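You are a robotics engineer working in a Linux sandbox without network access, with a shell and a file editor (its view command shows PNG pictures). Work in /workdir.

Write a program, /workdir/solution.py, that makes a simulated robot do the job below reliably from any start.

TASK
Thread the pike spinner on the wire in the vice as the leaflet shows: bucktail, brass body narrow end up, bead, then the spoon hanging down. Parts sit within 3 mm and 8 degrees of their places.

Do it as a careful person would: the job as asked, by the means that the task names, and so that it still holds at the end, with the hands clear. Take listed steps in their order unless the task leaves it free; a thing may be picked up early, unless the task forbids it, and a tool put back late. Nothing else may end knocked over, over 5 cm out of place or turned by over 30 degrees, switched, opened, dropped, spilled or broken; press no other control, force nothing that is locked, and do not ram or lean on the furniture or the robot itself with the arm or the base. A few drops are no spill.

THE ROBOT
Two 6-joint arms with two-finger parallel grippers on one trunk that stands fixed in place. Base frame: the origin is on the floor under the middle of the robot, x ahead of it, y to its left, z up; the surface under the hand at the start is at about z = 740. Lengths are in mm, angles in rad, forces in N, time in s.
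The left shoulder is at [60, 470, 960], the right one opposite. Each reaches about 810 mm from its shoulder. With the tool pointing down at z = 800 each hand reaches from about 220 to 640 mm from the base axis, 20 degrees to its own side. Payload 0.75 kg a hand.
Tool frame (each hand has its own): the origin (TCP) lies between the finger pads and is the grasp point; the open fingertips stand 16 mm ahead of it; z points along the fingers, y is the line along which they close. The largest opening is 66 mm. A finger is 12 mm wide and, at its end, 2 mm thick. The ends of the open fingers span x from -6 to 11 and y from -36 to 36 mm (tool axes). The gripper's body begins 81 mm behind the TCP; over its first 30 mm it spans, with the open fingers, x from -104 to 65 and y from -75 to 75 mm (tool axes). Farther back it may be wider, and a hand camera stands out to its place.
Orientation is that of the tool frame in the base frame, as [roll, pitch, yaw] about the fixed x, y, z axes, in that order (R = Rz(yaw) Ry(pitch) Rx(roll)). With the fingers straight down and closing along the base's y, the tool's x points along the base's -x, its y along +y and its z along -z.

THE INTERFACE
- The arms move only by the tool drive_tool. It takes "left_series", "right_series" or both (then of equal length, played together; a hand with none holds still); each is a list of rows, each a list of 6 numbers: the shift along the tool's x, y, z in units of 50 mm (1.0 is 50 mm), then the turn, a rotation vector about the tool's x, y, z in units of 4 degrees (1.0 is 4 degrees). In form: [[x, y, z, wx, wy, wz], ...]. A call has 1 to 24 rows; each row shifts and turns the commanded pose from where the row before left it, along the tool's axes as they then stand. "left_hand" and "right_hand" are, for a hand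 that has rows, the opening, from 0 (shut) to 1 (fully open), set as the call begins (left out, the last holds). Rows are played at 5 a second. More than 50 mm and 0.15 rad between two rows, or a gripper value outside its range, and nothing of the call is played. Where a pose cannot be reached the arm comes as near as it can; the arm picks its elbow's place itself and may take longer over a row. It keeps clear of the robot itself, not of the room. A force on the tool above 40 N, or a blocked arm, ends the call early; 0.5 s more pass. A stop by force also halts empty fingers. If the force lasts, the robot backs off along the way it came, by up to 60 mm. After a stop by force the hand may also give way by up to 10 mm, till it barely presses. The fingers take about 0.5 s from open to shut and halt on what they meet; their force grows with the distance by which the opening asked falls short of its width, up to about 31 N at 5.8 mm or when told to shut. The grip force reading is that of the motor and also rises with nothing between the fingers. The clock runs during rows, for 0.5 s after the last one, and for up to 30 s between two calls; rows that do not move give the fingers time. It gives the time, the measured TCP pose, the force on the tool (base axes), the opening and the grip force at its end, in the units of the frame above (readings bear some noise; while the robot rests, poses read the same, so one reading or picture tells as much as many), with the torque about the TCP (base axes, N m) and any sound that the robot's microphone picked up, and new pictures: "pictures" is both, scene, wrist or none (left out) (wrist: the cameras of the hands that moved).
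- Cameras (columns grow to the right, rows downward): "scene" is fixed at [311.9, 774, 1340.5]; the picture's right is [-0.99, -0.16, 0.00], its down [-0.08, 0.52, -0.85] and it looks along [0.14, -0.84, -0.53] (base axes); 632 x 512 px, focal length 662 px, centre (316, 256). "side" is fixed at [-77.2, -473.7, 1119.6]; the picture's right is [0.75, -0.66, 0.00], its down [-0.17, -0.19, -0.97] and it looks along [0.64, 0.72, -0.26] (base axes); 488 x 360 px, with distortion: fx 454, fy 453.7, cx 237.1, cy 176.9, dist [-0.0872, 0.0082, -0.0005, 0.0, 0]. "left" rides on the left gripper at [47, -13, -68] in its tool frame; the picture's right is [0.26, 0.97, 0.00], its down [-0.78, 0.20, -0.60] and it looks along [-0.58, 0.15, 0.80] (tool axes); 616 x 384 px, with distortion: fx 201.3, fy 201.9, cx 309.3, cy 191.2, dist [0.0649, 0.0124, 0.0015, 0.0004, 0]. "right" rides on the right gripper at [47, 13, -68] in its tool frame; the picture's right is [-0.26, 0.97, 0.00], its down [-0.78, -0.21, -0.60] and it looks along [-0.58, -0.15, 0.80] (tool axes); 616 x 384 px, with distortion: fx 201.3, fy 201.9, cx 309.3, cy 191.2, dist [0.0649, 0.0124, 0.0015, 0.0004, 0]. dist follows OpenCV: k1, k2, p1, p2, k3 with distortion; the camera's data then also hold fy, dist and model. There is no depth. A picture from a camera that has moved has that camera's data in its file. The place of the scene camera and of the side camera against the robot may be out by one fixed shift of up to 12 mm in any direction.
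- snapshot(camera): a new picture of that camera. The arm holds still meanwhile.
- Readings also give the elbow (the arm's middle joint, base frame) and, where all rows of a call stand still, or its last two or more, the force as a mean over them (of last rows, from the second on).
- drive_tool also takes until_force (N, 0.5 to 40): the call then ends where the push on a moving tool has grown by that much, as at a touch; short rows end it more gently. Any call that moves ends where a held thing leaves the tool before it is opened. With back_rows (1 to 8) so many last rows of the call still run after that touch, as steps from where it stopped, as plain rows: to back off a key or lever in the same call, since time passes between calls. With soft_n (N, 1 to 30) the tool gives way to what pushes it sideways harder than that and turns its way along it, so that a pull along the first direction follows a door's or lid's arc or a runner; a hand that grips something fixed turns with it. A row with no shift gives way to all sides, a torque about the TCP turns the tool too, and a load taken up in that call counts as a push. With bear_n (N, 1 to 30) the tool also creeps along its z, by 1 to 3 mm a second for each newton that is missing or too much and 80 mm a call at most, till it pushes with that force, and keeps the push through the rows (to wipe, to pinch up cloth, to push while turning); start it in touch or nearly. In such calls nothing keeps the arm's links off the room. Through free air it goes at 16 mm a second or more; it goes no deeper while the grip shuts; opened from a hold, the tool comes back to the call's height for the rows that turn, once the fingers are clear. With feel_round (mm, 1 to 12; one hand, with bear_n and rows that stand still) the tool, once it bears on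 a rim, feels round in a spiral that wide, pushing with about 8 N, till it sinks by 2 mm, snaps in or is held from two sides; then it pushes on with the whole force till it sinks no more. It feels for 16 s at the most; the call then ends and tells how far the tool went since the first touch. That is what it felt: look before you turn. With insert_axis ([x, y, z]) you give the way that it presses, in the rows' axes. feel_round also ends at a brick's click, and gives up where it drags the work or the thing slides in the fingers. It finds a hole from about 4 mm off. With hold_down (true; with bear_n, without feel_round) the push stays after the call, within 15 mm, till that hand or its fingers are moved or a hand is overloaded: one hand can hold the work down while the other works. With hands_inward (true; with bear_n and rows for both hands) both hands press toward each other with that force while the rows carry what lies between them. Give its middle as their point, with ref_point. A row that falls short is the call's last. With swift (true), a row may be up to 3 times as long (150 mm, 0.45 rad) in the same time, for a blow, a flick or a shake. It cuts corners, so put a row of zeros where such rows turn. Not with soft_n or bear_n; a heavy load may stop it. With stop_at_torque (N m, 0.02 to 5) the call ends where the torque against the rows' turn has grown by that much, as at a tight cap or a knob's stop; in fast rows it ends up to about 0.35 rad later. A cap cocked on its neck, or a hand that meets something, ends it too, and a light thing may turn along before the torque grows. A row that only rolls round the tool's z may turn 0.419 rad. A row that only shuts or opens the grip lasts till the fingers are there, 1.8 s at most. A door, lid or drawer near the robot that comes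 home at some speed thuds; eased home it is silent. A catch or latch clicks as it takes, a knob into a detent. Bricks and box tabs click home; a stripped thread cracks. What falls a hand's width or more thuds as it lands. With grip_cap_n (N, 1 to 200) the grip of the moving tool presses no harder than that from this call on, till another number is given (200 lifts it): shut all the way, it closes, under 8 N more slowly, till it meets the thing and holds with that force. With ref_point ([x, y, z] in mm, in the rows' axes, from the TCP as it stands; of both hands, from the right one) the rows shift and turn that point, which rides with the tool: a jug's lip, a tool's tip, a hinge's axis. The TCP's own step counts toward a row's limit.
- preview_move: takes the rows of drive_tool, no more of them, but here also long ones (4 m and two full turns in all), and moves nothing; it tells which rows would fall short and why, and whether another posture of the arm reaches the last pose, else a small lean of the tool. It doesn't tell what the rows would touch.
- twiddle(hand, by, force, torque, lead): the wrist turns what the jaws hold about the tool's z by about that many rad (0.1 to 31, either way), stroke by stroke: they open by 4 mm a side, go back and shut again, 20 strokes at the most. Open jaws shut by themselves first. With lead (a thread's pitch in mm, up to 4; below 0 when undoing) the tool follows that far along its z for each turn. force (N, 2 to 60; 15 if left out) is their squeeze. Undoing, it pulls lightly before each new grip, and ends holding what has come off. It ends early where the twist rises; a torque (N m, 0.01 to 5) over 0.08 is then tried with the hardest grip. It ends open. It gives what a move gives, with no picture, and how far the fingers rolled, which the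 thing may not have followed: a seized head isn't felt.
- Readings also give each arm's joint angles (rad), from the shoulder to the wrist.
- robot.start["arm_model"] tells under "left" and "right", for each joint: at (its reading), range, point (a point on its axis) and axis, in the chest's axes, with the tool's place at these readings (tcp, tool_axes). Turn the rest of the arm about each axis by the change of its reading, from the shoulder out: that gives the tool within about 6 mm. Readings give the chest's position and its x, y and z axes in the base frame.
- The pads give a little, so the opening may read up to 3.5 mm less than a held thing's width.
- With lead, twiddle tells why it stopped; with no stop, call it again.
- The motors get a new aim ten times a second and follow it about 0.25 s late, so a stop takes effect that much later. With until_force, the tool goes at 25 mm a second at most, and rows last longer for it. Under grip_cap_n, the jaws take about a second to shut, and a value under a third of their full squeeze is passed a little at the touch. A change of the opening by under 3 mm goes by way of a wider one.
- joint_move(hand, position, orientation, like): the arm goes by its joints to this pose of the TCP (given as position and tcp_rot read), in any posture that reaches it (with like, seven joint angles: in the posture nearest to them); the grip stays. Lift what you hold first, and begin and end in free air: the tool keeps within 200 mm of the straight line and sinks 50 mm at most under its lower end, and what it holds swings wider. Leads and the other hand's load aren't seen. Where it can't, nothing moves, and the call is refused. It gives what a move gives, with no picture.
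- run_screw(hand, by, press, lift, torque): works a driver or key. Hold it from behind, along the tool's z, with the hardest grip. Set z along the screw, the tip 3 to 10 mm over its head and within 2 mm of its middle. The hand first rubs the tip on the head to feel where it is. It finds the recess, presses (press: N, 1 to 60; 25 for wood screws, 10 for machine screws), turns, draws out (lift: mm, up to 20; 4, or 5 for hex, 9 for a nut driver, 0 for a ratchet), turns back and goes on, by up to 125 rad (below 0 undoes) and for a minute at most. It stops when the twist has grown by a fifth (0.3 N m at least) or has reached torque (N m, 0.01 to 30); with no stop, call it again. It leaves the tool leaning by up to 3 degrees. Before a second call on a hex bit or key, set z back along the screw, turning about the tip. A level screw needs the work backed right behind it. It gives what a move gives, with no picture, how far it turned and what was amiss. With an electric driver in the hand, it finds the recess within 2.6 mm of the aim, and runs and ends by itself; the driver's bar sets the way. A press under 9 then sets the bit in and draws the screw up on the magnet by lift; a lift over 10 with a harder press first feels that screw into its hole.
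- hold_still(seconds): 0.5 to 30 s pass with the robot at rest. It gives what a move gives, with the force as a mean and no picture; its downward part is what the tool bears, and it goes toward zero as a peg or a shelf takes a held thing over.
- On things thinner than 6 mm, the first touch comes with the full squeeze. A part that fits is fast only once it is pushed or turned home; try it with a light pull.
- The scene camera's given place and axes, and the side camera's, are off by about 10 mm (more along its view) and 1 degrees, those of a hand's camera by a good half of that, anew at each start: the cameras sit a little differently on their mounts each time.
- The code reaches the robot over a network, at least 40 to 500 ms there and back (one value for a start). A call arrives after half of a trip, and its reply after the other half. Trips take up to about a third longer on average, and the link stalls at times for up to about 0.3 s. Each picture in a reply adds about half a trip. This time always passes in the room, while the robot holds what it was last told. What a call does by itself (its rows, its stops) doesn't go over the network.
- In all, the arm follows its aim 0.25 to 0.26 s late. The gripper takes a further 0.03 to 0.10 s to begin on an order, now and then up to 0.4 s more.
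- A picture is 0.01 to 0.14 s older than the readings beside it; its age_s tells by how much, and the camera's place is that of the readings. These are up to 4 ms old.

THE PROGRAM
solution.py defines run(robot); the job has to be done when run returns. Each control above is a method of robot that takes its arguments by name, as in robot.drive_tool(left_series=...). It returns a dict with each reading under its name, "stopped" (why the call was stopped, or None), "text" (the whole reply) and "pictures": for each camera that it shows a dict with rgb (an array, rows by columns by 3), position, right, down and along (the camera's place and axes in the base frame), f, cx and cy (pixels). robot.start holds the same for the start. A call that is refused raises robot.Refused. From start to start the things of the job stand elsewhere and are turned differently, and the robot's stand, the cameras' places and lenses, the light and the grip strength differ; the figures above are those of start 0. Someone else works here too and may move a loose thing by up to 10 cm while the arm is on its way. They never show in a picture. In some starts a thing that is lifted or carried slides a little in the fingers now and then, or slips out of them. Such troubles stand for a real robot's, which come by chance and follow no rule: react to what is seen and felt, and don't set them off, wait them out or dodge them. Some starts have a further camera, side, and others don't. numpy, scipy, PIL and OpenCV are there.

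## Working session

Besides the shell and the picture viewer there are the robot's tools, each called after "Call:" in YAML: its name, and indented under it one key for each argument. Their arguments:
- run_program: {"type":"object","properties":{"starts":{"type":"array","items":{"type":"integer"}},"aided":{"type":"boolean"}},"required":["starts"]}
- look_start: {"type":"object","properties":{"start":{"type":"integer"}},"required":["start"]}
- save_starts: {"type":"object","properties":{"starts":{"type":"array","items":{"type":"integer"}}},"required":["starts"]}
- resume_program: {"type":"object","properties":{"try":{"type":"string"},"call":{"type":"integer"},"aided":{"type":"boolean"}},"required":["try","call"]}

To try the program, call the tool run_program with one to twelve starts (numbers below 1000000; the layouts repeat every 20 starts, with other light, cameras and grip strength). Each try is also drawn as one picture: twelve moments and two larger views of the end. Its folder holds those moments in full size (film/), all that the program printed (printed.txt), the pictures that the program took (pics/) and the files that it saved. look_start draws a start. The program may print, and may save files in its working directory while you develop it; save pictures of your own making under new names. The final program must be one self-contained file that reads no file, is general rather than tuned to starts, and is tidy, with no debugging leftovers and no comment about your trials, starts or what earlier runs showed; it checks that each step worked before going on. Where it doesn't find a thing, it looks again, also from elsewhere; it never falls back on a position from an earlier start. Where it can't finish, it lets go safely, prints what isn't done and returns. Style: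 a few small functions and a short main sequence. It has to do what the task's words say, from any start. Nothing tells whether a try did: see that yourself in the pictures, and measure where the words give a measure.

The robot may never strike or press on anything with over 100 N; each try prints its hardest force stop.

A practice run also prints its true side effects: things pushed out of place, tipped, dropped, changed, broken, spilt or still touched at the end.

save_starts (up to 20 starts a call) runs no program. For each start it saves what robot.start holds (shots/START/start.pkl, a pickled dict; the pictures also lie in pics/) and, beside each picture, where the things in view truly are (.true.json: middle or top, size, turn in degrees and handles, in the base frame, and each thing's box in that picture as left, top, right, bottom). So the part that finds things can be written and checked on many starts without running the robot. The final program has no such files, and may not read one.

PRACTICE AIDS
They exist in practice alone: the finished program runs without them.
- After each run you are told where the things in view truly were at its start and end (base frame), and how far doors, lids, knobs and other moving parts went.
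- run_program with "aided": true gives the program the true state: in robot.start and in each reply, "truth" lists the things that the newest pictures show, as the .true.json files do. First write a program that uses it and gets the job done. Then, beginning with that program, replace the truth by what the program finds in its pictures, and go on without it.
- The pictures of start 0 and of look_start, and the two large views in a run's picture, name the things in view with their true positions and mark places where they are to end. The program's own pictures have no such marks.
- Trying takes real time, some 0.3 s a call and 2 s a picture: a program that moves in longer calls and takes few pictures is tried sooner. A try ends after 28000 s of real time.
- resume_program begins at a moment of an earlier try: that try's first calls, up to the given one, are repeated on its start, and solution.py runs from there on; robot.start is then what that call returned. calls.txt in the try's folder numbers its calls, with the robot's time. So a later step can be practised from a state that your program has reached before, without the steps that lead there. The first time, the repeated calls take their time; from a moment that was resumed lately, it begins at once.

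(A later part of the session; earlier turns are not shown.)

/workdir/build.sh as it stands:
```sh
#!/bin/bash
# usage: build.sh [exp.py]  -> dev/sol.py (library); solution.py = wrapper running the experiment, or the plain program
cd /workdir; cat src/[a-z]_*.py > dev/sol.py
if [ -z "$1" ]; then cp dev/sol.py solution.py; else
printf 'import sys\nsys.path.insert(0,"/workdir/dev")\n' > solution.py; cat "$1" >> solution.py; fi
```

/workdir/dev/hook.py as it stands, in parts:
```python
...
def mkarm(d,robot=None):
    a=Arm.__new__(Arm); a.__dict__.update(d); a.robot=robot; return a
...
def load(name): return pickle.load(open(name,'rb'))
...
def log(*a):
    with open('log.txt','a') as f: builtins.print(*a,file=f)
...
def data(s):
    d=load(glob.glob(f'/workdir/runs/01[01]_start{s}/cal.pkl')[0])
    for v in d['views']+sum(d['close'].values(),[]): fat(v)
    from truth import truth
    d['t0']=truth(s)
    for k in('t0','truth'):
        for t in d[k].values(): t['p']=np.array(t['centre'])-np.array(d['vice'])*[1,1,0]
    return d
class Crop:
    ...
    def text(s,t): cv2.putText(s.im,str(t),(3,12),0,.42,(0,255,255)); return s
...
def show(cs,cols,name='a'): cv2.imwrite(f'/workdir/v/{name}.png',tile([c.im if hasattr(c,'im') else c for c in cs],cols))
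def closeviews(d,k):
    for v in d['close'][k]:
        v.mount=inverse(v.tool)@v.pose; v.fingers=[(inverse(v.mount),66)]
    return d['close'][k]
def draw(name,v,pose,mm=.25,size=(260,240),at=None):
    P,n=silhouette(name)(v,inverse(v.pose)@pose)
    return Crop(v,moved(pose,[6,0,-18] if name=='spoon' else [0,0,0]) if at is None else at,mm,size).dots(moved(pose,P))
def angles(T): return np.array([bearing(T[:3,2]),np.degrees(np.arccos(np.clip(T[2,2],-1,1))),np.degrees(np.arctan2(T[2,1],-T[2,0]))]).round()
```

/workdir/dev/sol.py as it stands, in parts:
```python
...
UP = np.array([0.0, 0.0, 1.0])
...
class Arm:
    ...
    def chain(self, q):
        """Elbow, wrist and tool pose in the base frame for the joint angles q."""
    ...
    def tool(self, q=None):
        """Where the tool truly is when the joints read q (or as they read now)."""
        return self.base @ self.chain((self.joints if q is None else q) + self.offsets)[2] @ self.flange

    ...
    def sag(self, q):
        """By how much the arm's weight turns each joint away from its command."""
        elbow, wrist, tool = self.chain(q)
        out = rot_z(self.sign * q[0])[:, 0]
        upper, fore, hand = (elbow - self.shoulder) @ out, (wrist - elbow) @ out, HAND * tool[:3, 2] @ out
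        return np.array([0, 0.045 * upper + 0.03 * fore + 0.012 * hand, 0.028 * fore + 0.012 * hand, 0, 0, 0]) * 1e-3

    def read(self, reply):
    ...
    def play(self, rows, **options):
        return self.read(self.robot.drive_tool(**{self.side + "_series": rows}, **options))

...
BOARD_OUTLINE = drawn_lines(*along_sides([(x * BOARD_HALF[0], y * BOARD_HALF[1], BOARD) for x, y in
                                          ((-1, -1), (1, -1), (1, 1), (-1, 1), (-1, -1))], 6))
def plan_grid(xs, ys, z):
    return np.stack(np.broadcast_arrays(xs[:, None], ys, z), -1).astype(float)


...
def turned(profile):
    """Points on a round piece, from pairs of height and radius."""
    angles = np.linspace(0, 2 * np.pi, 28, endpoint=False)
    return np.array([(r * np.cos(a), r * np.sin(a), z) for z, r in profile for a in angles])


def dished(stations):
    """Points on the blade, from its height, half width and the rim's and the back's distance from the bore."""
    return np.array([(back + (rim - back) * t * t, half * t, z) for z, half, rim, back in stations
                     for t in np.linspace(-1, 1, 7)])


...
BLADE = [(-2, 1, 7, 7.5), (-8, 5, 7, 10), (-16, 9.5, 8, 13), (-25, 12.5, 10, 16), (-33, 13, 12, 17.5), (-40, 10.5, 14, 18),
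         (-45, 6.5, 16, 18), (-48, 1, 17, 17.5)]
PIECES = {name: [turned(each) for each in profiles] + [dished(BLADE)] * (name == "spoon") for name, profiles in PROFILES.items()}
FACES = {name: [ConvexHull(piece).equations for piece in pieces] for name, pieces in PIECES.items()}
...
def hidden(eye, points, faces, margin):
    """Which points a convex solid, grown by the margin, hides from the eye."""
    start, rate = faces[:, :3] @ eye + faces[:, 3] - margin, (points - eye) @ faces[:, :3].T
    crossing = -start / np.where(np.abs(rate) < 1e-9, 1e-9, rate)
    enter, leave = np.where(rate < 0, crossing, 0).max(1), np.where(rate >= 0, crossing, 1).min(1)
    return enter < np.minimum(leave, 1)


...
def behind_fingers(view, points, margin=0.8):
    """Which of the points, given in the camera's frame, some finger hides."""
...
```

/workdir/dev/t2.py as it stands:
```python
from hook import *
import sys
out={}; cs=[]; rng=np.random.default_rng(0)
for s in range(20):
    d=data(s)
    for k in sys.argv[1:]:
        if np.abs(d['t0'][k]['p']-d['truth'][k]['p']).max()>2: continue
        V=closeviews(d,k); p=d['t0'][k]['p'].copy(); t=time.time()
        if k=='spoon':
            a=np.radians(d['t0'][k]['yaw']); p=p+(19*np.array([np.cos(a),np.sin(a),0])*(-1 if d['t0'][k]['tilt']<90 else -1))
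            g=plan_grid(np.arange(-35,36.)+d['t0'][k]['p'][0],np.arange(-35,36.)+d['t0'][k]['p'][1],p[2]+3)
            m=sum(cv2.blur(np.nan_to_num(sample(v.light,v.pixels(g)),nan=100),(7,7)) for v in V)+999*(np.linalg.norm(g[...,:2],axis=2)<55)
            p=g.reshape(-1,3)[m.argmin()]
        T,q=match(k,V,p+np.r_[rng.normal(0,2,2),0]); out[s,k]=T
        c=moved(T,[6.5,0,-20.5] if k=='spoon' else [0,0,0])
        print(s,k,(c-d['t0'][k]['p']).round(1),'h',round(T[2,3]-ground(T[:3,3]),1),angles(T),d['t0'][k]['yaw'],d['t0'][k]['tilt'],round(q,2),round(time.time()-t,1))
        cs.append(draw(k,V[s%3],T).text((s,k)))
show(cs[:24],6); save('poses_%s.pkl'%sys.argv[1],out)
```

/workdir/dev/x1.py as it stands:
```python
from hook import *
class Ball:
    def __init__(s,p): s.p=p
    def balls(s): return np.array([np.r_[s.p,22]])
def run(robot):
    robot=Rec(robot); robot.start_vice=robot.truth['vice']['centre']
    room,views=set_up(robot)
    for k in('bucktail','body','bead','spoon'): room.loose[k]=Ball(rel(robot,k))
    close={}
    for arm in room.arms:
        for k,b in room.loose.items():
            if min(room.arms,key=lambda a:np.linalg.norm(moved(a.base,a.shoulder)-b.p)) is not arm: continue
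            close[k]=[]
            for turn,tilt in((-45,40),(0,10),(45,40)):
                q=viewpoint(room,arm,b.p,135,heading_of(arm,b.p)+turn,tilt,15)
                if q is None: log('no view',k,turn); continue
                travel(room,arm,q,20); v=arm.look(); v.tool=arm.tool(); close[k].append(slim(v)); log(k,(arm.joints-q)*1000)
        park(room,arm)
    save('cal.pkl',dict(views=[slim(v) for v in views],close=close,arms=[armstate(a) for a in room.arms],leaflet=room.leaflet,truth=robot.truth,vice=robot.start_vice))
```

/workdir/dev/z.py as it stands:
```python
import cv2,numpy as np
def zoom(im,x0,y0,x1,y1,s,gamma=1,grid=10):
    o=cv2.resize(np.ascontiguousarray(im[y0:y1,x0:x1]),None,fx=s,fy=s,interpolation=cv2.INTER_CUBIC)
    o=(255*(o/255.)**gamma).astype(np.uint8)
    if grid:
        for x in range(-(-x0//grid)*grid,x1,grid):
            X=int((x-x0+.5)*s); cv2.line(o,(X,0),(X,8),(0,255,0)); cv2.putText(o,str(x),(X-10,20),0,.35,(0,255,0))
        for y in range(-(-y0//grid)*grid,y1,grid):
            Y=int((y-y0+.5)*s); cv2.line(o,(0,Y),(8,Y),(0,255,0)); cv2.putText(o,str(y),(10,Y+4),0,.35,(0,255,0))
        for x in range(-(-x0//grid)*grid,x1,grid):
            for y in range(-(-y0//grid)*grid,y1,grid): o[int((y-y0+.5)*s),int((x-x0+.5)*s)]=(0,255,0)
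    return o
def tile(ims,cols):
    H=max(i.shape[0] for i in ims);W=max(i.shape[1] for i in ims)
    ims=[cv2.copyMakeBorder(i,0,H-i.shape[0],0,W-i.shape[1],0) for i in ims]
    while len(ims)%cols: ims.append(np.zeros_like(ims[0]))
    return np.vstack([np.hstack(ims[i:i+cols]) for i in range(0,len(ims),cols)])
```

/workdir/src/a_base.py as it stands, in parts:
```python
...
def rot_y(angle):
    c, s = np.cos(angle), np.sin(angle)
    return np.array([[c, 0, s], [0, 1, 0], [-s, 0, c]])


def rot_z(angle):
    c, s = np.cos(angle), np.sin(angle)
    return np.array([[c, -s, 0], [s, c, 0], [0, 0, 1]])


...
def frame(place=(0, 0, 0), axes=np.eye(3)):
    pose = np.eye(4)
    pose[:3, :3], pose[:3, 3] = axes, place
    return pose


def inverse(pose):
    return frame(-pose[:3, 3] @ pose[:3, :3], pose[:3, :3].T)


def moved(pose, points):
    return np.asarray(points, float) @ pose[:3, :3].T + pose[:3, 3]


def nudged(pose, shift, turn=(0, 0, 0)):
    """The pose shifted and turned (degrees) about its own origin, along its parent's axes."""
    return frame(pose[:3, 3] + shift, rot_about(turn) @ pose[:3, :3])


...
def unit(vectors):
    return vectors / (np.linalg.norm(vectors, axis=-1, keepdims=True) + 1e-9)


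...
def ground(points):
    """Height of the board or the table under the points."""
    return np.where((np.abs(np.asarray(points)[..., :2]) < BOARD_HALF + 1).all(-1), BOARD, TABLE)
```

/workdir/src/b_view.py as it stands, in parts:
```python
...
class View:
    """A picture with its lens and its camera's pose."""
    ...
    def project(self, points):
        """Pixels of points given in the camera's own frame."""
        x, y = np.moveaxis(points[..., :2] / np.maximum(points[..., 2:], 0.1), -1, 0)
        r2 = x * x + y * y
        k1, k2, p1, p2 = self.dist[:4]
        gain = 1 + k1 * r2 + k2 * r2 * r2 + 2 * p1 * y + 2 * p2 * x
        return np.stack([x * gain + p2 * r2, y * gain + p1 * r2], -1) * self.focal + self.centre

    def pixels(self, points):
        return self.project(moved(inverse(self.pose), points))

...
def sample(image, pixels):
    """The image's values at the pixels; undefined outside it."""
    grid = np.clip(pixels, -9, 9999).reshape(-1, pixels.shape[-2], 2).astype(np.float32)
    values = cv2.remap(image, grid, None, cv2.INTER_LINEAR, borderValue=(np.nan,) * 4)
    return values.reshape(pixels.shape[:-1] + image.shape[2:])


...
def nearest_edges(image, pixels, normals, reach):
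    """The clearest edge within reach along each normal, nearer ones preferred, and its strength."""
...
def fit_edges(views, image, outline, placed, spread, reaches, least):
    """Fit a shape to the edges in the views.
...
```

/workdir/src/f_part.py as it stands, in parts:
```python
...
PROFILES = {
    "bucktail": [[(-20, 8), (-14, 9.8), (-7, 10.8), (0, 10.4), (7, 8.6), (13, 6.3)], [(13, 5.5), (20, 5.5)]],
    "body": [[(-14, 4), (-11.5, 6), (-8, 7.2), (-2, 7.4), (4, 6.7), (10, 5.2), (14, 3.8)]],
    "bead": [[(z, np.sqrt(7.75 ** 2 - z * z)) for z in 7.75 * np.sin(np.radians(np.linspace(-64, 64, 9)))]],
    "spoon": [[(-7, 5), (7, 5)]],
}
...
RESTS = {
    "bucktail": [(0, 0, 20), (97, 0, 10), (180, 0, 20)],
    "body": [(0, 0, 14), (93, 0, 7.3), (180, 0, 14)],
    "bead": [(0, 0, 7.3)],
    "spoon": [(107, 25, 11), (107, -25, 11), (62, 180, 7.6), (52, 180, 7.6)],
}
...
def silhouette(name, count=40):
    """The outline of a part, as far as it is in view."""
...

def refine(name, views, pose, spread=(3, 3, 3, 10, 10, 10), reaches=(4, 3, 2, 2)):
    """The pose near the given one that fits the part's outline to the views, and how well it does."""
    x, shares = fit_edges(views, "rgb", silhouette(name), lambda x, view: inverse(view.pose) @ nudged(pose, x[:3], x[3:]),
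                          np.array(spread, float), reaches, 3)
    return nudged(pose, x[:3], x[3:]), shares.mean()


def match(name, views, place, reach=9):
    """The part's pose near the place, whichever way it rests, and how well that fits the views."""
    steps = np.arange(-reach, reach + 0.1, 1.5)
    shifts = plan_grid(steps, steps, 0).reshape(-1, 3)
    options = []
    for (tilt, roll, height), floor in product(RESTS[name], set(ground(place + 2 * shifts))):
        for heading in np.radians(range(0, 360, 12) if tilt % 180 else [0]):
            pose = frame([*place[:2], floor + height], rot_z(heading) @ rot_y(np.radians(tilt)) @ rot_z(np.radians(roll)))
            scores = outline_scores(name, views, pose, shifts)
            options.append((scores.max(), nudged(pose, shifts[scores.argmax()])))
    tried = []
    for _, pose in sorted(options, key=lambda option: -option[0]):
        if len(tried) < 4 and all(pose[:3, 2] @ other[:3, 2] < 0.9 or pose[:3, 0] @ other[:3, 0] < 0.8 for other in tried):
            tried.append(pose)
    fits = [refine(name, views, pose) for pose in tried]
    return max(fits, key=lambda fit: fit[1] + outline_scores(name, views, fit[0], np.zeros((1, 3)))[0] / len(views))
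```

View /workdir/v/a.png

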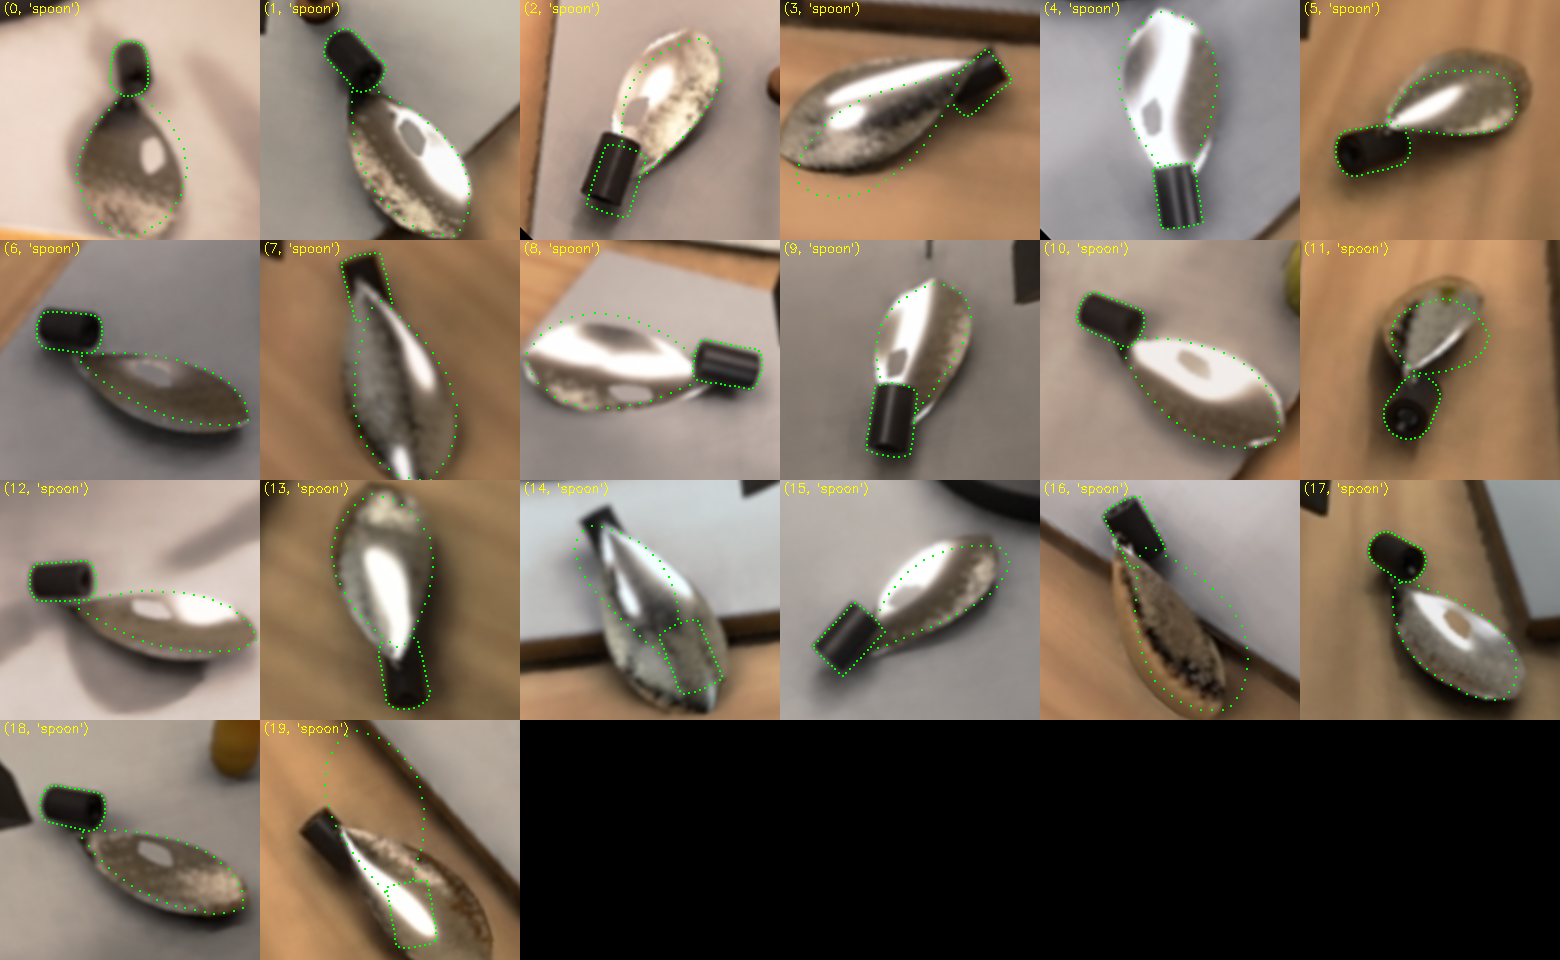

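```bash
cd /workdir/dev; cat > shapefit.py <<'E'
from hook import *
import sys, scipy.sparse as sp
def rimidx(view,pose,piece,count):
    px=view.project(moved(pose,piece)); loop=cv2.convexHull(px.astype(np.float32),returnPoints=False)[:,0]; loop=np.r_[loop,loop[:1]]
    sd=np.diff(px[loop],axis=0); L=np.r_[0,np.cumsum(np.linalg.norm(sd,axis=1))]
    at=np.interp((np.arange(count)+.5)/count*L[-1],L,np.arange(len(loop))); k=np.minimum(at.astype(int),len(sd)-1)
    return loop[k],loop[k+1],(at-k)[:,None],unit(sd[k,::-1]*[1,-1])
def shapefit(name,cases,build,p0,prior,reaches):
    n=len(p0); x=np.r_[p0,np.zeros(6*len(cases))]
    P=lambda x,i:nudged(cases[i][1],x[n+6*i:][:3],x[n+6*i:][3:6])
    for reach in reaches:
        pcs=build(x[:n]); F=[ConvexHull(p).equations for p in pcs]; S=[]
        for i,(V,_,tilt) in enumerate(cases):
            for v in V:
                T=inverse(v.pose)@P(x,i)
                for k,pc in enumerate(pcs):
                    a,b,f,nn=rimidx(v,T,pc,50); pts=pc[a]*(1-f)+pc[b]*f
                    ok=~behind_fingers(v,moved(T,pts))
                    for G in F[:k]+F[k+1:]: ok&=~hidden(inverse(T)[:3,3],pts,G,.4)
                    u,st=nearest_edges(v.rgb,v.project(moved(T,pts)),nn,reach); ok&=st>3
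                    S.append((i,v,k,a[ok],b[ok],f[ok],u[ok],nn[ok]))
        def res(x):
            pcs=build(x[:n]); Ts=[P(x,i) for i in range(len(cases))]
            r=[((v.pixels(moved(Ts[i],pcs[k][a]*(1-f)+pcs[k][b]*f))-u)*nn).sum(1) for i,v,k,a,b,f,u,nn in S]
            r=np.concatenate(r)/max(.4,reach/5); r=np.sign(r)*np.sqrt(np.log1p(r*r))
            t=[(np.degrees(np.arccos(np.clip(T[2,2],-1,1)))-c[2])/.3 if c[2] else np.linalg.norm(T[:2,2])*200 for T,c in zip(Ts,cases)]
            return np.r_[r,t,x[n:]/np.tile([5,5,5,20,20,20],len(cases)),prior(x[:n])]
        m=len(res(x)); J=np.zeros((m,len(x)),bool); J[:,:n]=1; o=0
        for s in S: J[o:o+len(s[3]),n+6*s[0]:n+6*s[0]+6]=1; o+=len(s[3])
        for i in range(len(cases)): J[o+i,n+6*i:n+6*i+6]=1
        for j in range(6*len(cases)): J[o+len(cases)+j,n+j]=1
        r=least_squares(res,x,jac_sparsity=sp.csr_matrix(J),max_nfev=8); x=r.x
        print(reach,o,np.median(np.abs(r.fun[:o])).round(2))
    return x[:n],[P(x,i) for i in range(len(cases))]
if __name__=='__main__':
    po=load('poses_spoon.pkl'); cases=[]; ids=[]
    for s in(1,3,4,5,6,7,8,9,10,11,13,15,16,17,18):
        d=data(s); T=po[s,'spoon']; a=np.radians(angles(T)); tilt=d['t0']['spoon']['tilt']
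        cases.append((closeviews(d,'spoon'),frame(T[:3,3],rot_z(a[0])@rot_y(np.radians(tilt))@rot_z(a[2])),tilt)); ids.append(s)
    V=[]
    for l in load('../runs/008_start4/log.pkl')[1:12]:
        c=next(iter(l['pics'].values())); v=View(c); v.pose=frame(c['p']-[520,50,0],c['R']); V.append(v)
    cases.append((V,cases[2][1],107)); ids.append(4)
    B=np.array(BLADE,float); sh=(B[:,0]-B[0,0])/(B[-1,0]-B[0,0])
    def blade(p): return np.c_[p[2]+(p[3]-p[2])*sh,p[4:].reshape(-1,3)]
    build=lambda p:[turned([(-p[1],p[0]),(p[1],p[0])]),dished(blade(p))]
    p0=np.r_[5,7,B[0,0],B[-1,0],B[:,1:].ravel()]
    def prior(p):
        b=blade(p); return np.r_[(p-p0)/3,np.diff(np.diff(b[:,2])/np.diff(b[:,0]))*30,(b[:,3]-b[:,2]-b[:,1]*(b[4,3]-b[4,2])/b[4,1])*1.5,b[1:,2:].sum(1)[0]*0]
    p,Ts=shapefit('spoon',cases,build,p0,prior,(7,6,5,4,3,3,2,2,2))
    print(p[:2]); print(blade(p).round(1).tolist())
    sol.PIECES['spoon']=build(p); sol.FACES['spoon']=[ConvexHull(q).equations for q in build(p)]
    cs=[]
    for s,c,T in zip(ids,cases,Ts):
        print(s,angles(T),round(T[2,3]-ground(T[:3,3]),1),end=' | ')
    for j in (1,3,5,12,4,13):
        for v in cases[j][0]: cs.append(draw('spoon',v,Ts[j]).text(ids[j]))
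    for v in V[4:10]: cs.append(draw('spoon',v,Ts[-1]))
    show(cs,6)
E
time python3 shapefit.py
```

```text
7 5173 0.51
6 5168 0.48
5 5147 0.52
4 5091 0.58
3 5002 0.67
3 4985 0.66
2 4838 0.8
2 4834 0.8
2 4839 0.79
[4.61 7.  ]
[[1.0, 1.1, 8.6, 9.4], [-5.4, 5.5, 9.8, 12.3], [-13.9, 9.6, 11.3, 15.1], [-23.5, 12.6, 13.2, 18.2], [-32.0, 12.8, 14.9, 18.9], [-39.4, 10.3, 16.5, 18.8], [-44.8, 6.1, 17.7, 19.1], [-48.0, 0.6, 18.3, 17.3]]
1 [ 81. 107.  13.] 9.8 | 3 [ -68.   63. -163.] 7.3 | 4 [147. 106.  12.] 8.6 | 5 [-125.   62.  166.] 6.8 | 6 [ -5. 108.  14.] 10.3 | 7 [ 60.  61. 167.] 7.7 | 8 [-69. 107.  14.] 8.1 | 9 [ 94. 107.  12.] 9.0 | 10 [ 11. 107.  13.] 9.2 | 11 [ -98.   62. -166.] 7.3 | 13 [-150.   61. -166.] 8.7 | 15 [ 61. 107.  13.] 9.1 | 16 [ 69.  57. 153.] 9.0 | 17 [120. 107.  13.] 9.3 | 18 [ 48. 107.  13.] 9.4 | 4 [147. 107.  13.] 8.6 | 
real	0m38.129s
user	0m36.957s
sys	0m0.519s
```

View /workdir/v/a.png

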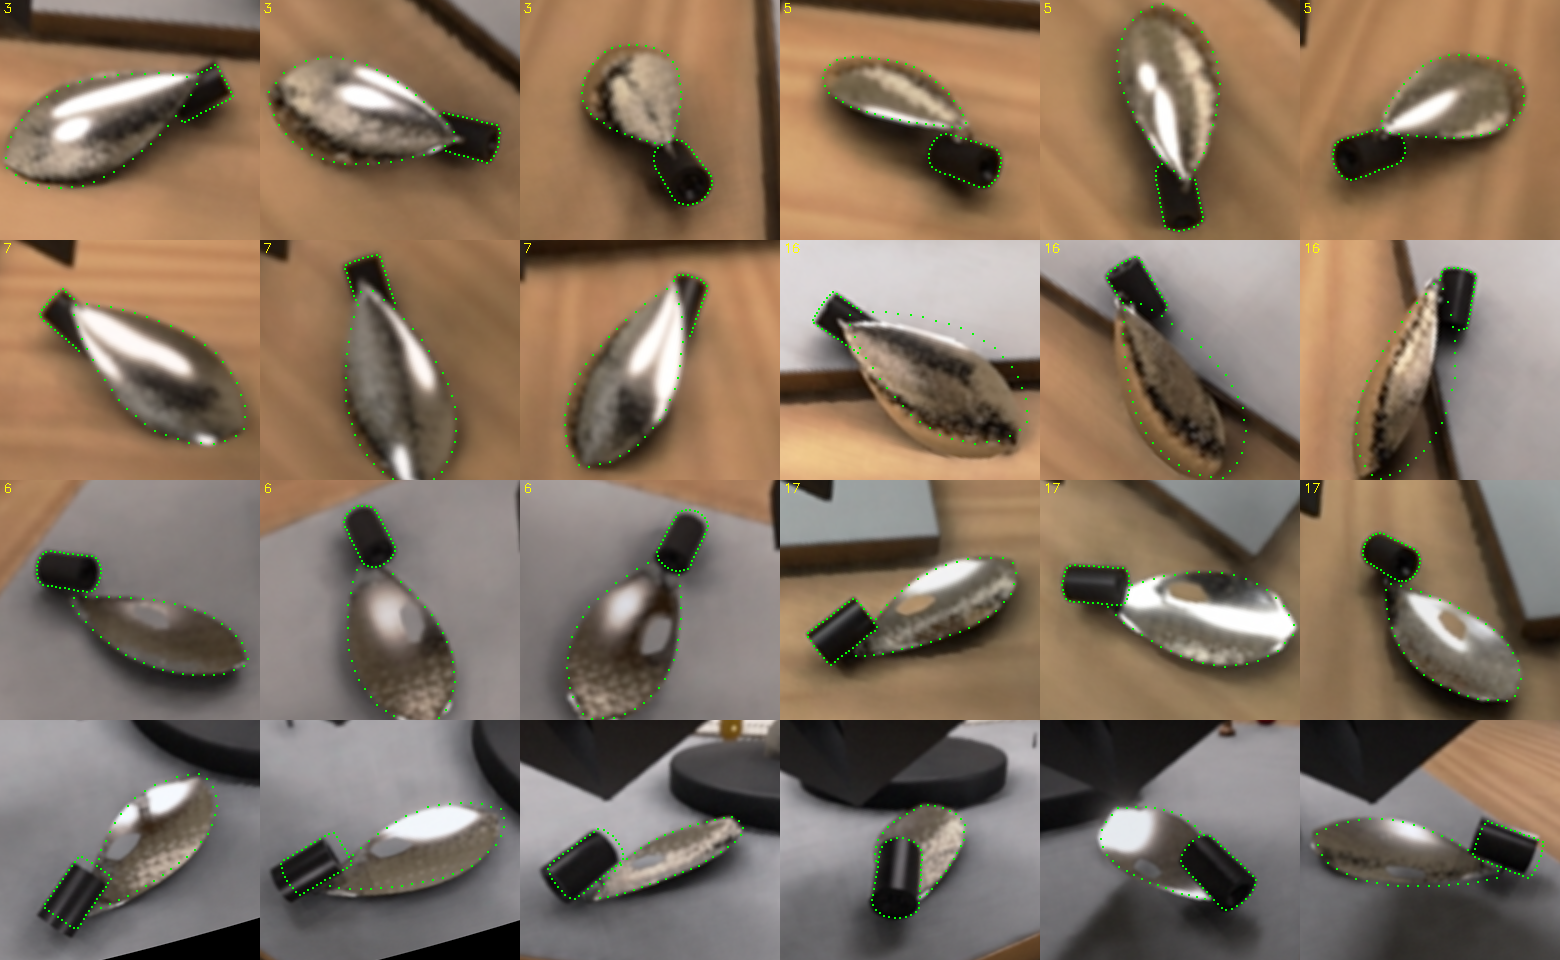

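```bash
cd /workdir; python3 - <<'E'
import re
s=open('src/f_part.py').read()
s=re.sub(r'BLADE = \[.*?\)\]\n','''BLADE = [(1, 1.1, 8.6, 9.4), (-5.4, 5.5, 9.8, 12.3), (-13.9, 9.6, 11.3, 15.1), (-23.5, 12.6, 13.2, 18.2),
         (-32, 12.8, 14.9, 18.9), (-39.4, 10.3, 16.5, 18.8), (-44.8, 6.1, 17.7, 19.1), (-48, 0.6, 18.2, 18.4)]
''',s,flags=re.S,count=1)
s=s.replace('"spoon": [[(-7, 5), (7, 5)]]','"spoon": [[(-7, 4.6), (7, 4.6)]]')
s=s.replace('[(107, 25, 11), (107, -25, 11), (62, 180, 7.6), (52, 180, 7.6)]','[(107, 13, 9.2), (107, -13, 9.2), (62, 166, 7.4), (62, -166, 7.4), (54, 140, 7.4), (54, -140, 7.4)]')
a=s.index('def refine'); b=s.index('def match')
s=s[:a]+'''def refine(name, views, pose, spread=(3, 3, 3, 10, 10, 10), play=0.7, reaches=(4, 3, 2, 2)):
    """The pose near the given one that fits the part's outline to the views, and how well it does.

    Each camera may stand beside its reckoned place by about play.
    """
    def placed(x, view):
        k = 6 + 2 * views.index(view)
        return frame([x[k], x[k + 1], 0]) @ inverse(view.pose) @ nudged(pose, x[:3], x[3:6])

    x, shares = fit_edges(views, "rgb", silhouette(name), placed, np.r_[spread, [play] * 2 * len(views)], reaches, 3)
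    return nudged(pose, x[:3], x[3:6]), shares.mean()


'''+s[b:]
open('src/f_part.py','w').write(s)
E
./build.sh dev/x1.py; cd dev; for k in bucktail body bead; do python3 t2.py $k > /dev/null; done
cat > t3.py <<'E'
from shapefit import *
for k in('bucktail','body','bead'):
    po=load(f'poses_{k}.pkl'); cases=[]; ids=[]
    for (s,_),T in po.items():
        d=data(s); tilt=d['t0'][k]['tilt']
        if abs(angles(T)[1]-tilt)>15 and k!='bead': print('bad',k,s,angles(T),tilt); continue
        if k=='bead' and tilt: continue
        if tilt or s%2: cases.append((closeviews(d,k),T,tilt)); ids.append(s)
    pr=PROFILES[k]; p0=np.array([r for p in pr for z,r in p]+[pr[0][0][0],pr[0][-1][0],pr[-1][-1][0]],float)
    def prof(p):
        z=np.array([z for z,r in pr[0]],float); z=p[-3]+(z-z[0])/(z[-1]-z[0])*(p[-2]-p[-3]); o=[list(zip(z,p[:len(z)]))]
        if len(pr)>1: o.append([(p[-2],p[len(z)]),(p[-1],p[len(z)+1])])
        return o
    build=lambda p:[turned(q) for q in prof(p)]
    prior=lambda p:np.r_[(p-p0)/.5,(p[-3]+(p[-1] if len(pr)>1 else p[-2]))*30]
    p,Ts=shapefit(k,cases,build,p0,prior,(3,2,2,2))
    print(k,[np.round(q,1).tolist() for q in prof(p)])
    print([(s,round(float(T[2,3]-ground(T[:3,3])),1)) for s,T in zip(ids,Ts)])
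E
python3 t3.py
```

```text
3 2596 0.8
2 2451 0.95
2 2484 0.93
2 2481 0.93
bucktail [[[-19.9, 9.5], [-14.1, 10.8], [-7.3, 11.0], [-0.5, 10.5], [6.4, 8.9], [12.2, 5.5]], [[12.2, 5.7], [19.9, 5.5]]]
[(1, 18.2), (3, 20.3), (5, 21.7), (7, 22.5), (9, 19.6), (11, 19.8), (13, 20.1), (15, 21.5), (16, 11.5), (17, 21.5), (18, 10.8), (19, 20.4)]
3 1327 0.63
2 1274 0.75
2 1261 0.75
2 1259 0.74
body [[[-13.9, 4.4], [-11.4, 6.4], [-8.0, 7.3], [-2.0, 7.4], [4.0, 6.9], [10.0, 5.5], [13.9, 3.7]]]
[(1, 13.4), (3, 14.9), (5, 8.0), (7, 13.9), (10, 6.7), (11, 13.7), (13, 14.5), (15, 15.0), (19, 15.2)]
3 1460 0.54
2 1412 0.66
2 1402 0.66
2 1408 0.66
bead [[[-6.8, 3.4], [-5.6, 5.2], [-4.0, 6.7], [-2.1, 7.4], [-0.0, 7.6], [2.1, 7.6], [4.0, 6.8], [5.6, 5.1], [6.8, 3.4]]]
[(1, 8.2), (3, 8.0), (5, 6.8), (7, 8.7), (9, 8.3), (11, 4.3), (13, 9.2), (15, 7.0), (17, 7.4), (19, 6.9)]
```

```bash
cd /workdir; python3 - <<'E'
import re
s=open('src/f_part.py').read()
s=s.replace('[[(-20, 8), (-14, 9.8), (-7, 10.8), (0, 10.4), (7, 8.6), (13, 6.3)], [(13, 5.5), (20, 5.5)]]','[[(-20, 9.4), (-14, 10.7), (-7.3, 11), (-0.5, 10.5), (6.4, 8.8), (12.2, 5.6)], [(12.2, 5.6), (20, 5.6)]]')
s=s.replace('[[(-14, 4), (-11.5, 6), (-8, 7.2), (-2, 7.4), (4, 6.7), (10, 5.2), (14, 3.8)]]','[[(-14, 4.4), (-11.5, 6.4), (-8, 7.3), (-2, 7.4), (4, 6.9), (10, 5.4), (14, 3.7)]]')
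s=s.replace('[[(z, np.sqrt(7.75 ** 2 - z * z)) for z in 7.75 * np.sin(np.radians(np.linspace(-64, 64, 9)))]]','[[(7.7 * np.sin(a), 7.7 * np.cos(a)) for a in np.radians(np.linspace(-64, 64, 9))]]')
s=s.replace('(97, 0, 10)','(97, 0, 10.5)').replace('(0, 0, 7.3)]','(0, 0, 7.2)]')
open('src/f_part.py','w').write(s)
E
./build.sh dev/x1.py; cd dev; cat > t4.py <<'E'
from hook import *
R=[]
for s in range(0,20,2):
    d=data(s)
    for ai,st in enumerate(d['arms']):
        a=mkarm(st); V=[v for v in d['views'][:-1]+sum(d['close'].values(),[]) if np.abs(a.tool(v.joints)@a.mount-v.pose).max()<1e-3]
        S=[];prev=a.joints
        for v in V:
            x,_=fit_edges([v],'warmth',BOARD_OUTLINE,lambda x,_:inverse(nudged(v.pose,x[:3],x[3:])),np.array([3,3,3,.5,.5,.5]),(4,2),2)
            T=inverse(nudged(v.pose,x[:3],x[3:])); P,n=BOARD_OUTLINE(v,T); u0=v.project(moved(T,P)); u,g=nearest_edges(v.warmth,u0,n,2)
            ok=(g>2)&(np.linalg.norm(u-u0,axis=1)<.8)&(moved(T,P)[:,2]>30); S.append((v,P[ok],u[ok],n[ok],np.sign(v.joints-prev),np.std(((u-u0)*n).sum(1)[ok]))); prev=v.joints
        def grav(q):
            e,w,t=a.chain(q); F=rot_z(a.sign*q[0])@rot_y(q[1]+q[2]); ax=[F[:,2],(F@rot_z(a.sign*q[3]))[:,1]]
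            tq=np.cross(t[:3,2],-UP); g=a.sag(q)*1000; return np.array([0,g[1]/20,g[2]/8,a.sign*tq@ax[0],tq@ax[1],0])
        G=[grav(v.joints) for v,*_ in S]; row=[]; X=[]
        for mode in('base','grav','back','scale','tilt','mount','all'):
            w={k:(1 if mode in(k,'all') else 1e-4) for k in('grav','back','scale','tilt','mount')}
            sp=np.r_[[20]*3,[.04]*6,[1.5]*3,[.4]*3,[.02*w['grav']]*6,[.01*w['back']]*6,[.01*w['scale']]*6,[1*w['tilt']]*2,[3*w['mount']]*3]
            def res(z):
                x=z*sp; r=[]
                for (v,P,u,n,sg,_),g in zip(S,G):
                    T=nudged(a.base,x[:3],[x[33],x[34],0])@a.chain(v.joints+a.offsets+x[3:9]+g*x[15:21]+sg*x[21:27]+v.joints*x[27:33])[2]@nudged(a.flange,x[9:12]+x[35:38],x[12:15])@a.mount
                    r.append(((v.project(moved(inverse(T),P))-u)*n).sum(1))
                return np.r_[np.concatenate(r)/.4,z]
            o=least_squares(res,np.zeros(38),loss='soft_l1',max_nfev=8); row.append(np.std(o.fun[:-38])*.4); X.append(o.x*sp)
        print(s,ai,len(S),np.nanmean([q[-1] for q in S]).round(2),np.array(row),'g',X[-1][16:20]*1000,'b',X[-1][21:27]*1000,X[-1][33:35]); R.append(row)
print(np.mean(R,0))
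E
python3 t4.py 2>&1 | grep -v -i warn | cut -c1-190
```

```text
  ret = _var(a, axis=axis, dtype=dtype, out=out, ddof=ddof,
  arrmean = um.true_divide(arrmean, div, out=arrmean,
  ret = ret.dtype.type(ret / rcount)
0 0 11 0.14 [0.32 0.29 0.29 0.29 0.22 0.32 0.21] g [-0.63 -1.38  0.53  3.36] b [ 0.09 -0.39 -0.43  0.11 -0.13  0.58] [0.12 0.41]
0 1 11 0.16 [0.84 0.67 0.74 0.57 0.85 0.75 0.48] g [-6.05 -0.98  2.9   0.71] b [ 1.03  1.25  1.38  0.13 -0.1  -1.43] [0.04 0.09]
2 0 11 0.13 [0.31 0.24 0.26 0.24 0.25 0.29 0.17] g [-1.12 -3.7  -0.05 -4.06] b [ 0.06 -0.16 -0.29 -0.34 -0.61 -0.75] [-0.17  0.03]
2 1 11 0.12 [0.23 0.22 0.23 0.22 0.23 0.23 0.19] g [-5.8   0.76 -2.66  2.81] b [-0.49  0.42  0.75 -0.47  0.2  -0.4 ] [-0.19  0.07]
4 0 14 0.14 [0.52 0.44 0.52 0.53 0.49 0.51 0.29] g [-3.62 -2.64  2.77 -4.41] b [-0.03 -0.16 -0.56 -0.07 -0.88 -0.72] [-0.25  0.06]
4 1 8 0.14 [0.29 0.28 0.27 0.28 0.24 0.29 0.2 ] g [-1.75  1.96 -2.49  1.74] b [-0.02 -0.6  -0.24 -0.22 -0.11  0.8 ] [-0.18 -0.27]
6 0 14 0.13 [0.45 0.44 0.46 0.44 0.38 0.45 0.41] g [ 0.55  2.09 -0.77  2.06] b [ 0.19 -0.24 -0.45  0.19  0.71 -0.73] [-0.15  0.04]
6 1 8 0.12 [0.32 0.26 0.24 0.22 0.26 0.32 0.18] g [-0.63  1.33  3.93 -4.24] b [ 0.08 -1.43 -2.28 -0.39 -1.33 -0.12] [0.17 0.21]
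8 0 14 0.14 [0.34 0.32 0.27 0.3  0.29 0.34 0.21] g [-8.39  5.05  8.54 -6.63] b [-0.49 -0.72 -1.2   0.26 -0.31 -0.91] [0.11 0.49]
8 1 8 0.15 [0.2  0.2  0.19 0.2  0.18 0.2  0.16] g [-8.93 -1.03  2.42  4.75] b [-0.19 -0.28 -0.51 -0.48 -0.49 -0.78] [ 0.09 -0.4 ]
10 0 14 0.15 [0.38 0.37 0.4  0.39 0.37 0.37 0.36] g [-1.3  -1.09  0.58 -1.17] b [ 0.28 -0.68 -0.43  0.14  0.06 -0.06] [-0.07  0.07]
10 1 8 0.16 [0.26 0.25 0.27 0.24 0.25 0.26 0.25] g [ 0.4  -0.11  0.87 -0.26] b [ 0.08 -0.28 -0.39  0.74 -0.02  0.06] [0.04 0.03]
12 0 11 0.15 [0.27 0.26 0.25 0.24 0.25 0.27 0.24] g [-0.27  0.23 -2.08 -1.15] b [ 0.06 -0.7  -0.81 -0.69 -0.62 -0.98] [-0.02  0.03]
12 1 11 0.17 [0.35 0.32 0.31 0.3  0.31 0.35 0.26] g [-4.76 -0.12 -1.35  1.18] b [-0.58 -0.41  0.13 -0.28  0.36  0.29] [-0.13  0.26]
14 0 17 0.15 [0.79 0.81 0.78 0.77 0.8  0.73 0.78] g [-2.32 -0.19  0.93 -1.21] b [-0.11 -0.24 -0.06 -0.44 -0.25 -0.26] [ 0.04 -0.01]
14 1 5 0.13 [0.22 0.18 0.18 0.16 0.18 0.22 0.13] g [-23.54  -2.45   1.48   5.73] b [ 0.77  2.4   3.87 -0.05  0.03 -0.01] [0.1  0.39]
16 0 11 0.12 [0.35 0.33 0.27 0.31 0.32 0.35 0.2 ] g [-2.25  0.33 -0.78  1.31] b [ 0.04 -2.24 -2.82 -0.31 -0.65 -1.88] [-0.12  0.02]
16 1 11 0.15 [0.26 0.25 0.25 0.23 0.23 0.26 0.19] g [-15.71   5.97   6.11  -7.85] b [-0.15  0.13  0.44  0.2   0.44 -0.15] [-0.08  0.53]
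18 0 8 0.14 [0.33 0.29 0.29 0.29 0.26 0.33 0.16] g [ -9.25 -18.32  -5.13   6.04] b [-0.48 -0.8   0.14  0.28  0.5   0.97] [0.42 0.19]
18 1 14 0.16 [0.29 0.25 0.25 0.24 0.29 0.29 0.23] g [-1.24 -2.62  0.4   1.59] b [ 0.02 -0.19  0.33  0.11  0.76 -0.29] [-0.    0.08]
[0.37 0.33 0.34 0.32 0.33 0.36 0.27]
```

```bash
cd /workdir/dev; cat > t5.py <<'E'
from hook import *
S={k:[] for k in('bucktail','body','bead','spoon','wood','board','post')}
po=load('poses_spoon.pkl')
def wb(v):
    g=plan_grid(np.arange(-100,101,10),np.arange(-200,201,10),750); c=sample(v.rgb,v.pixels(g)).reshape(-1,3); c=c[c.max(1)>45]; return np.median(c,0)
for s in range(20):
    d=data(s)
    for v in d['views']:
        w=wb(v)
        for k in S:
            if k=='wood': P=np.c_[np.random.uniform(-200,-120,6),np.random.uniform(-250,250,6),np.full(6,740)]
            elif k=='board': P=np.c_[np.random.uniform(-100,100,3),np.random.uniform(60,200,3),np.full(3,750)]
            elif k=='post': P=np.array([[-45,-150,756.]])
            elif k=='spoon':
                if s in(14,19,2): continue
                P=po[s,k][None,:3,3]
            else: P=d['t0'][k]['p'][None].copy(); P[0,2]=ground(P[0])+8
            c=sample(v.rgb,v.pixels(P))
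            for q in c:
                if np.isfinite(q[0]) and (q.max()>35 or k=='spoon'): S[k].append(np.log((q+8)/(w+8)))
im=np.full((800,1500,3),255,np.uint8)
col=dict(bucktail=(0,170,0),body=(0,140,255),bead=(0,0,255),spoon=(0,0,0),wood=(255,0,255),board=(150,150,150),post=(255,0,0))
for k,L in S.items():
    L=np.array(L); a=L[:,0]-L[:,1]; b=L[:,1]-L[:,2]
    print(k,len(L),'R/G',np.percentile(a,[5,25,50,75,95]),'G/B',np.percentile(b,[5,25,50,75,95]),'R',np.percentile(L[:,0],[5,25,50,75,95]))
    for x,y,l in zip(a,b,L[:,0]):
        cv2.circle(im,(int(150+x*300),int(650-y*300)),2,col[k],-1); cv2.circle(im,(int(1300+l*200),int(650-y*300)),2,col[k],-1)
cv2.imwrite('../v/a.png',cv2.resize(im,None,fx=.6,fy=.6,interpolation=cv2.INTER_AREA))
E
python3 t5.py
```

```text
bucktail 149 R/G [0.01 0.04 0.07 0.1  0.15] G/B [0.69 1.   1.13 1.3  1.51] R [-1.15 -0.8  -0.64 -0.42  0.06]
body 143 R/G [0.21 0.31 0.35 0.41 0.56] G/B [0.34 0.88 1.13 1.22 1.33] R [-0.88 -0.66 -0.56 -0.45 -0.1 ]
bead 145 R/G [1.02 1.3  1.49 1.77 2.02] G/B [-0.07 -0.04 -0.03  0.    0.08] R [-0.19 -0.03  0.07  0.15  0.27]
spoon 152 R/G [-0.01  0.03  0.06  0.09  0.18] G/B [-0.05 -0.02  0.01  0.06  0.18] R [-2.27 -1.85 -1.6  -1.3  -0.79]
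wood 635 R/G [0.2  0.26 0.28 0.3  0.33] G/B [0.32 0.35 0.37 0.38 0.42] R [-0.16 -0.02  0.05  0.11  0.24]
board 534 R/G [-0.02 -0.01  0.    0.01  0.04] G/B [-0.02 -0.01 -0.    0.    0.02] R [-0.29 -0.04 -0.    0.03  0.11]
post 142 R/G [0.28 0.38 0.44 0.49 0.58] G/B [0.22 0.36 0.47 0.58 0.72] R [-1.33 -1.13 -0.98 -0.82 -0.54]
```

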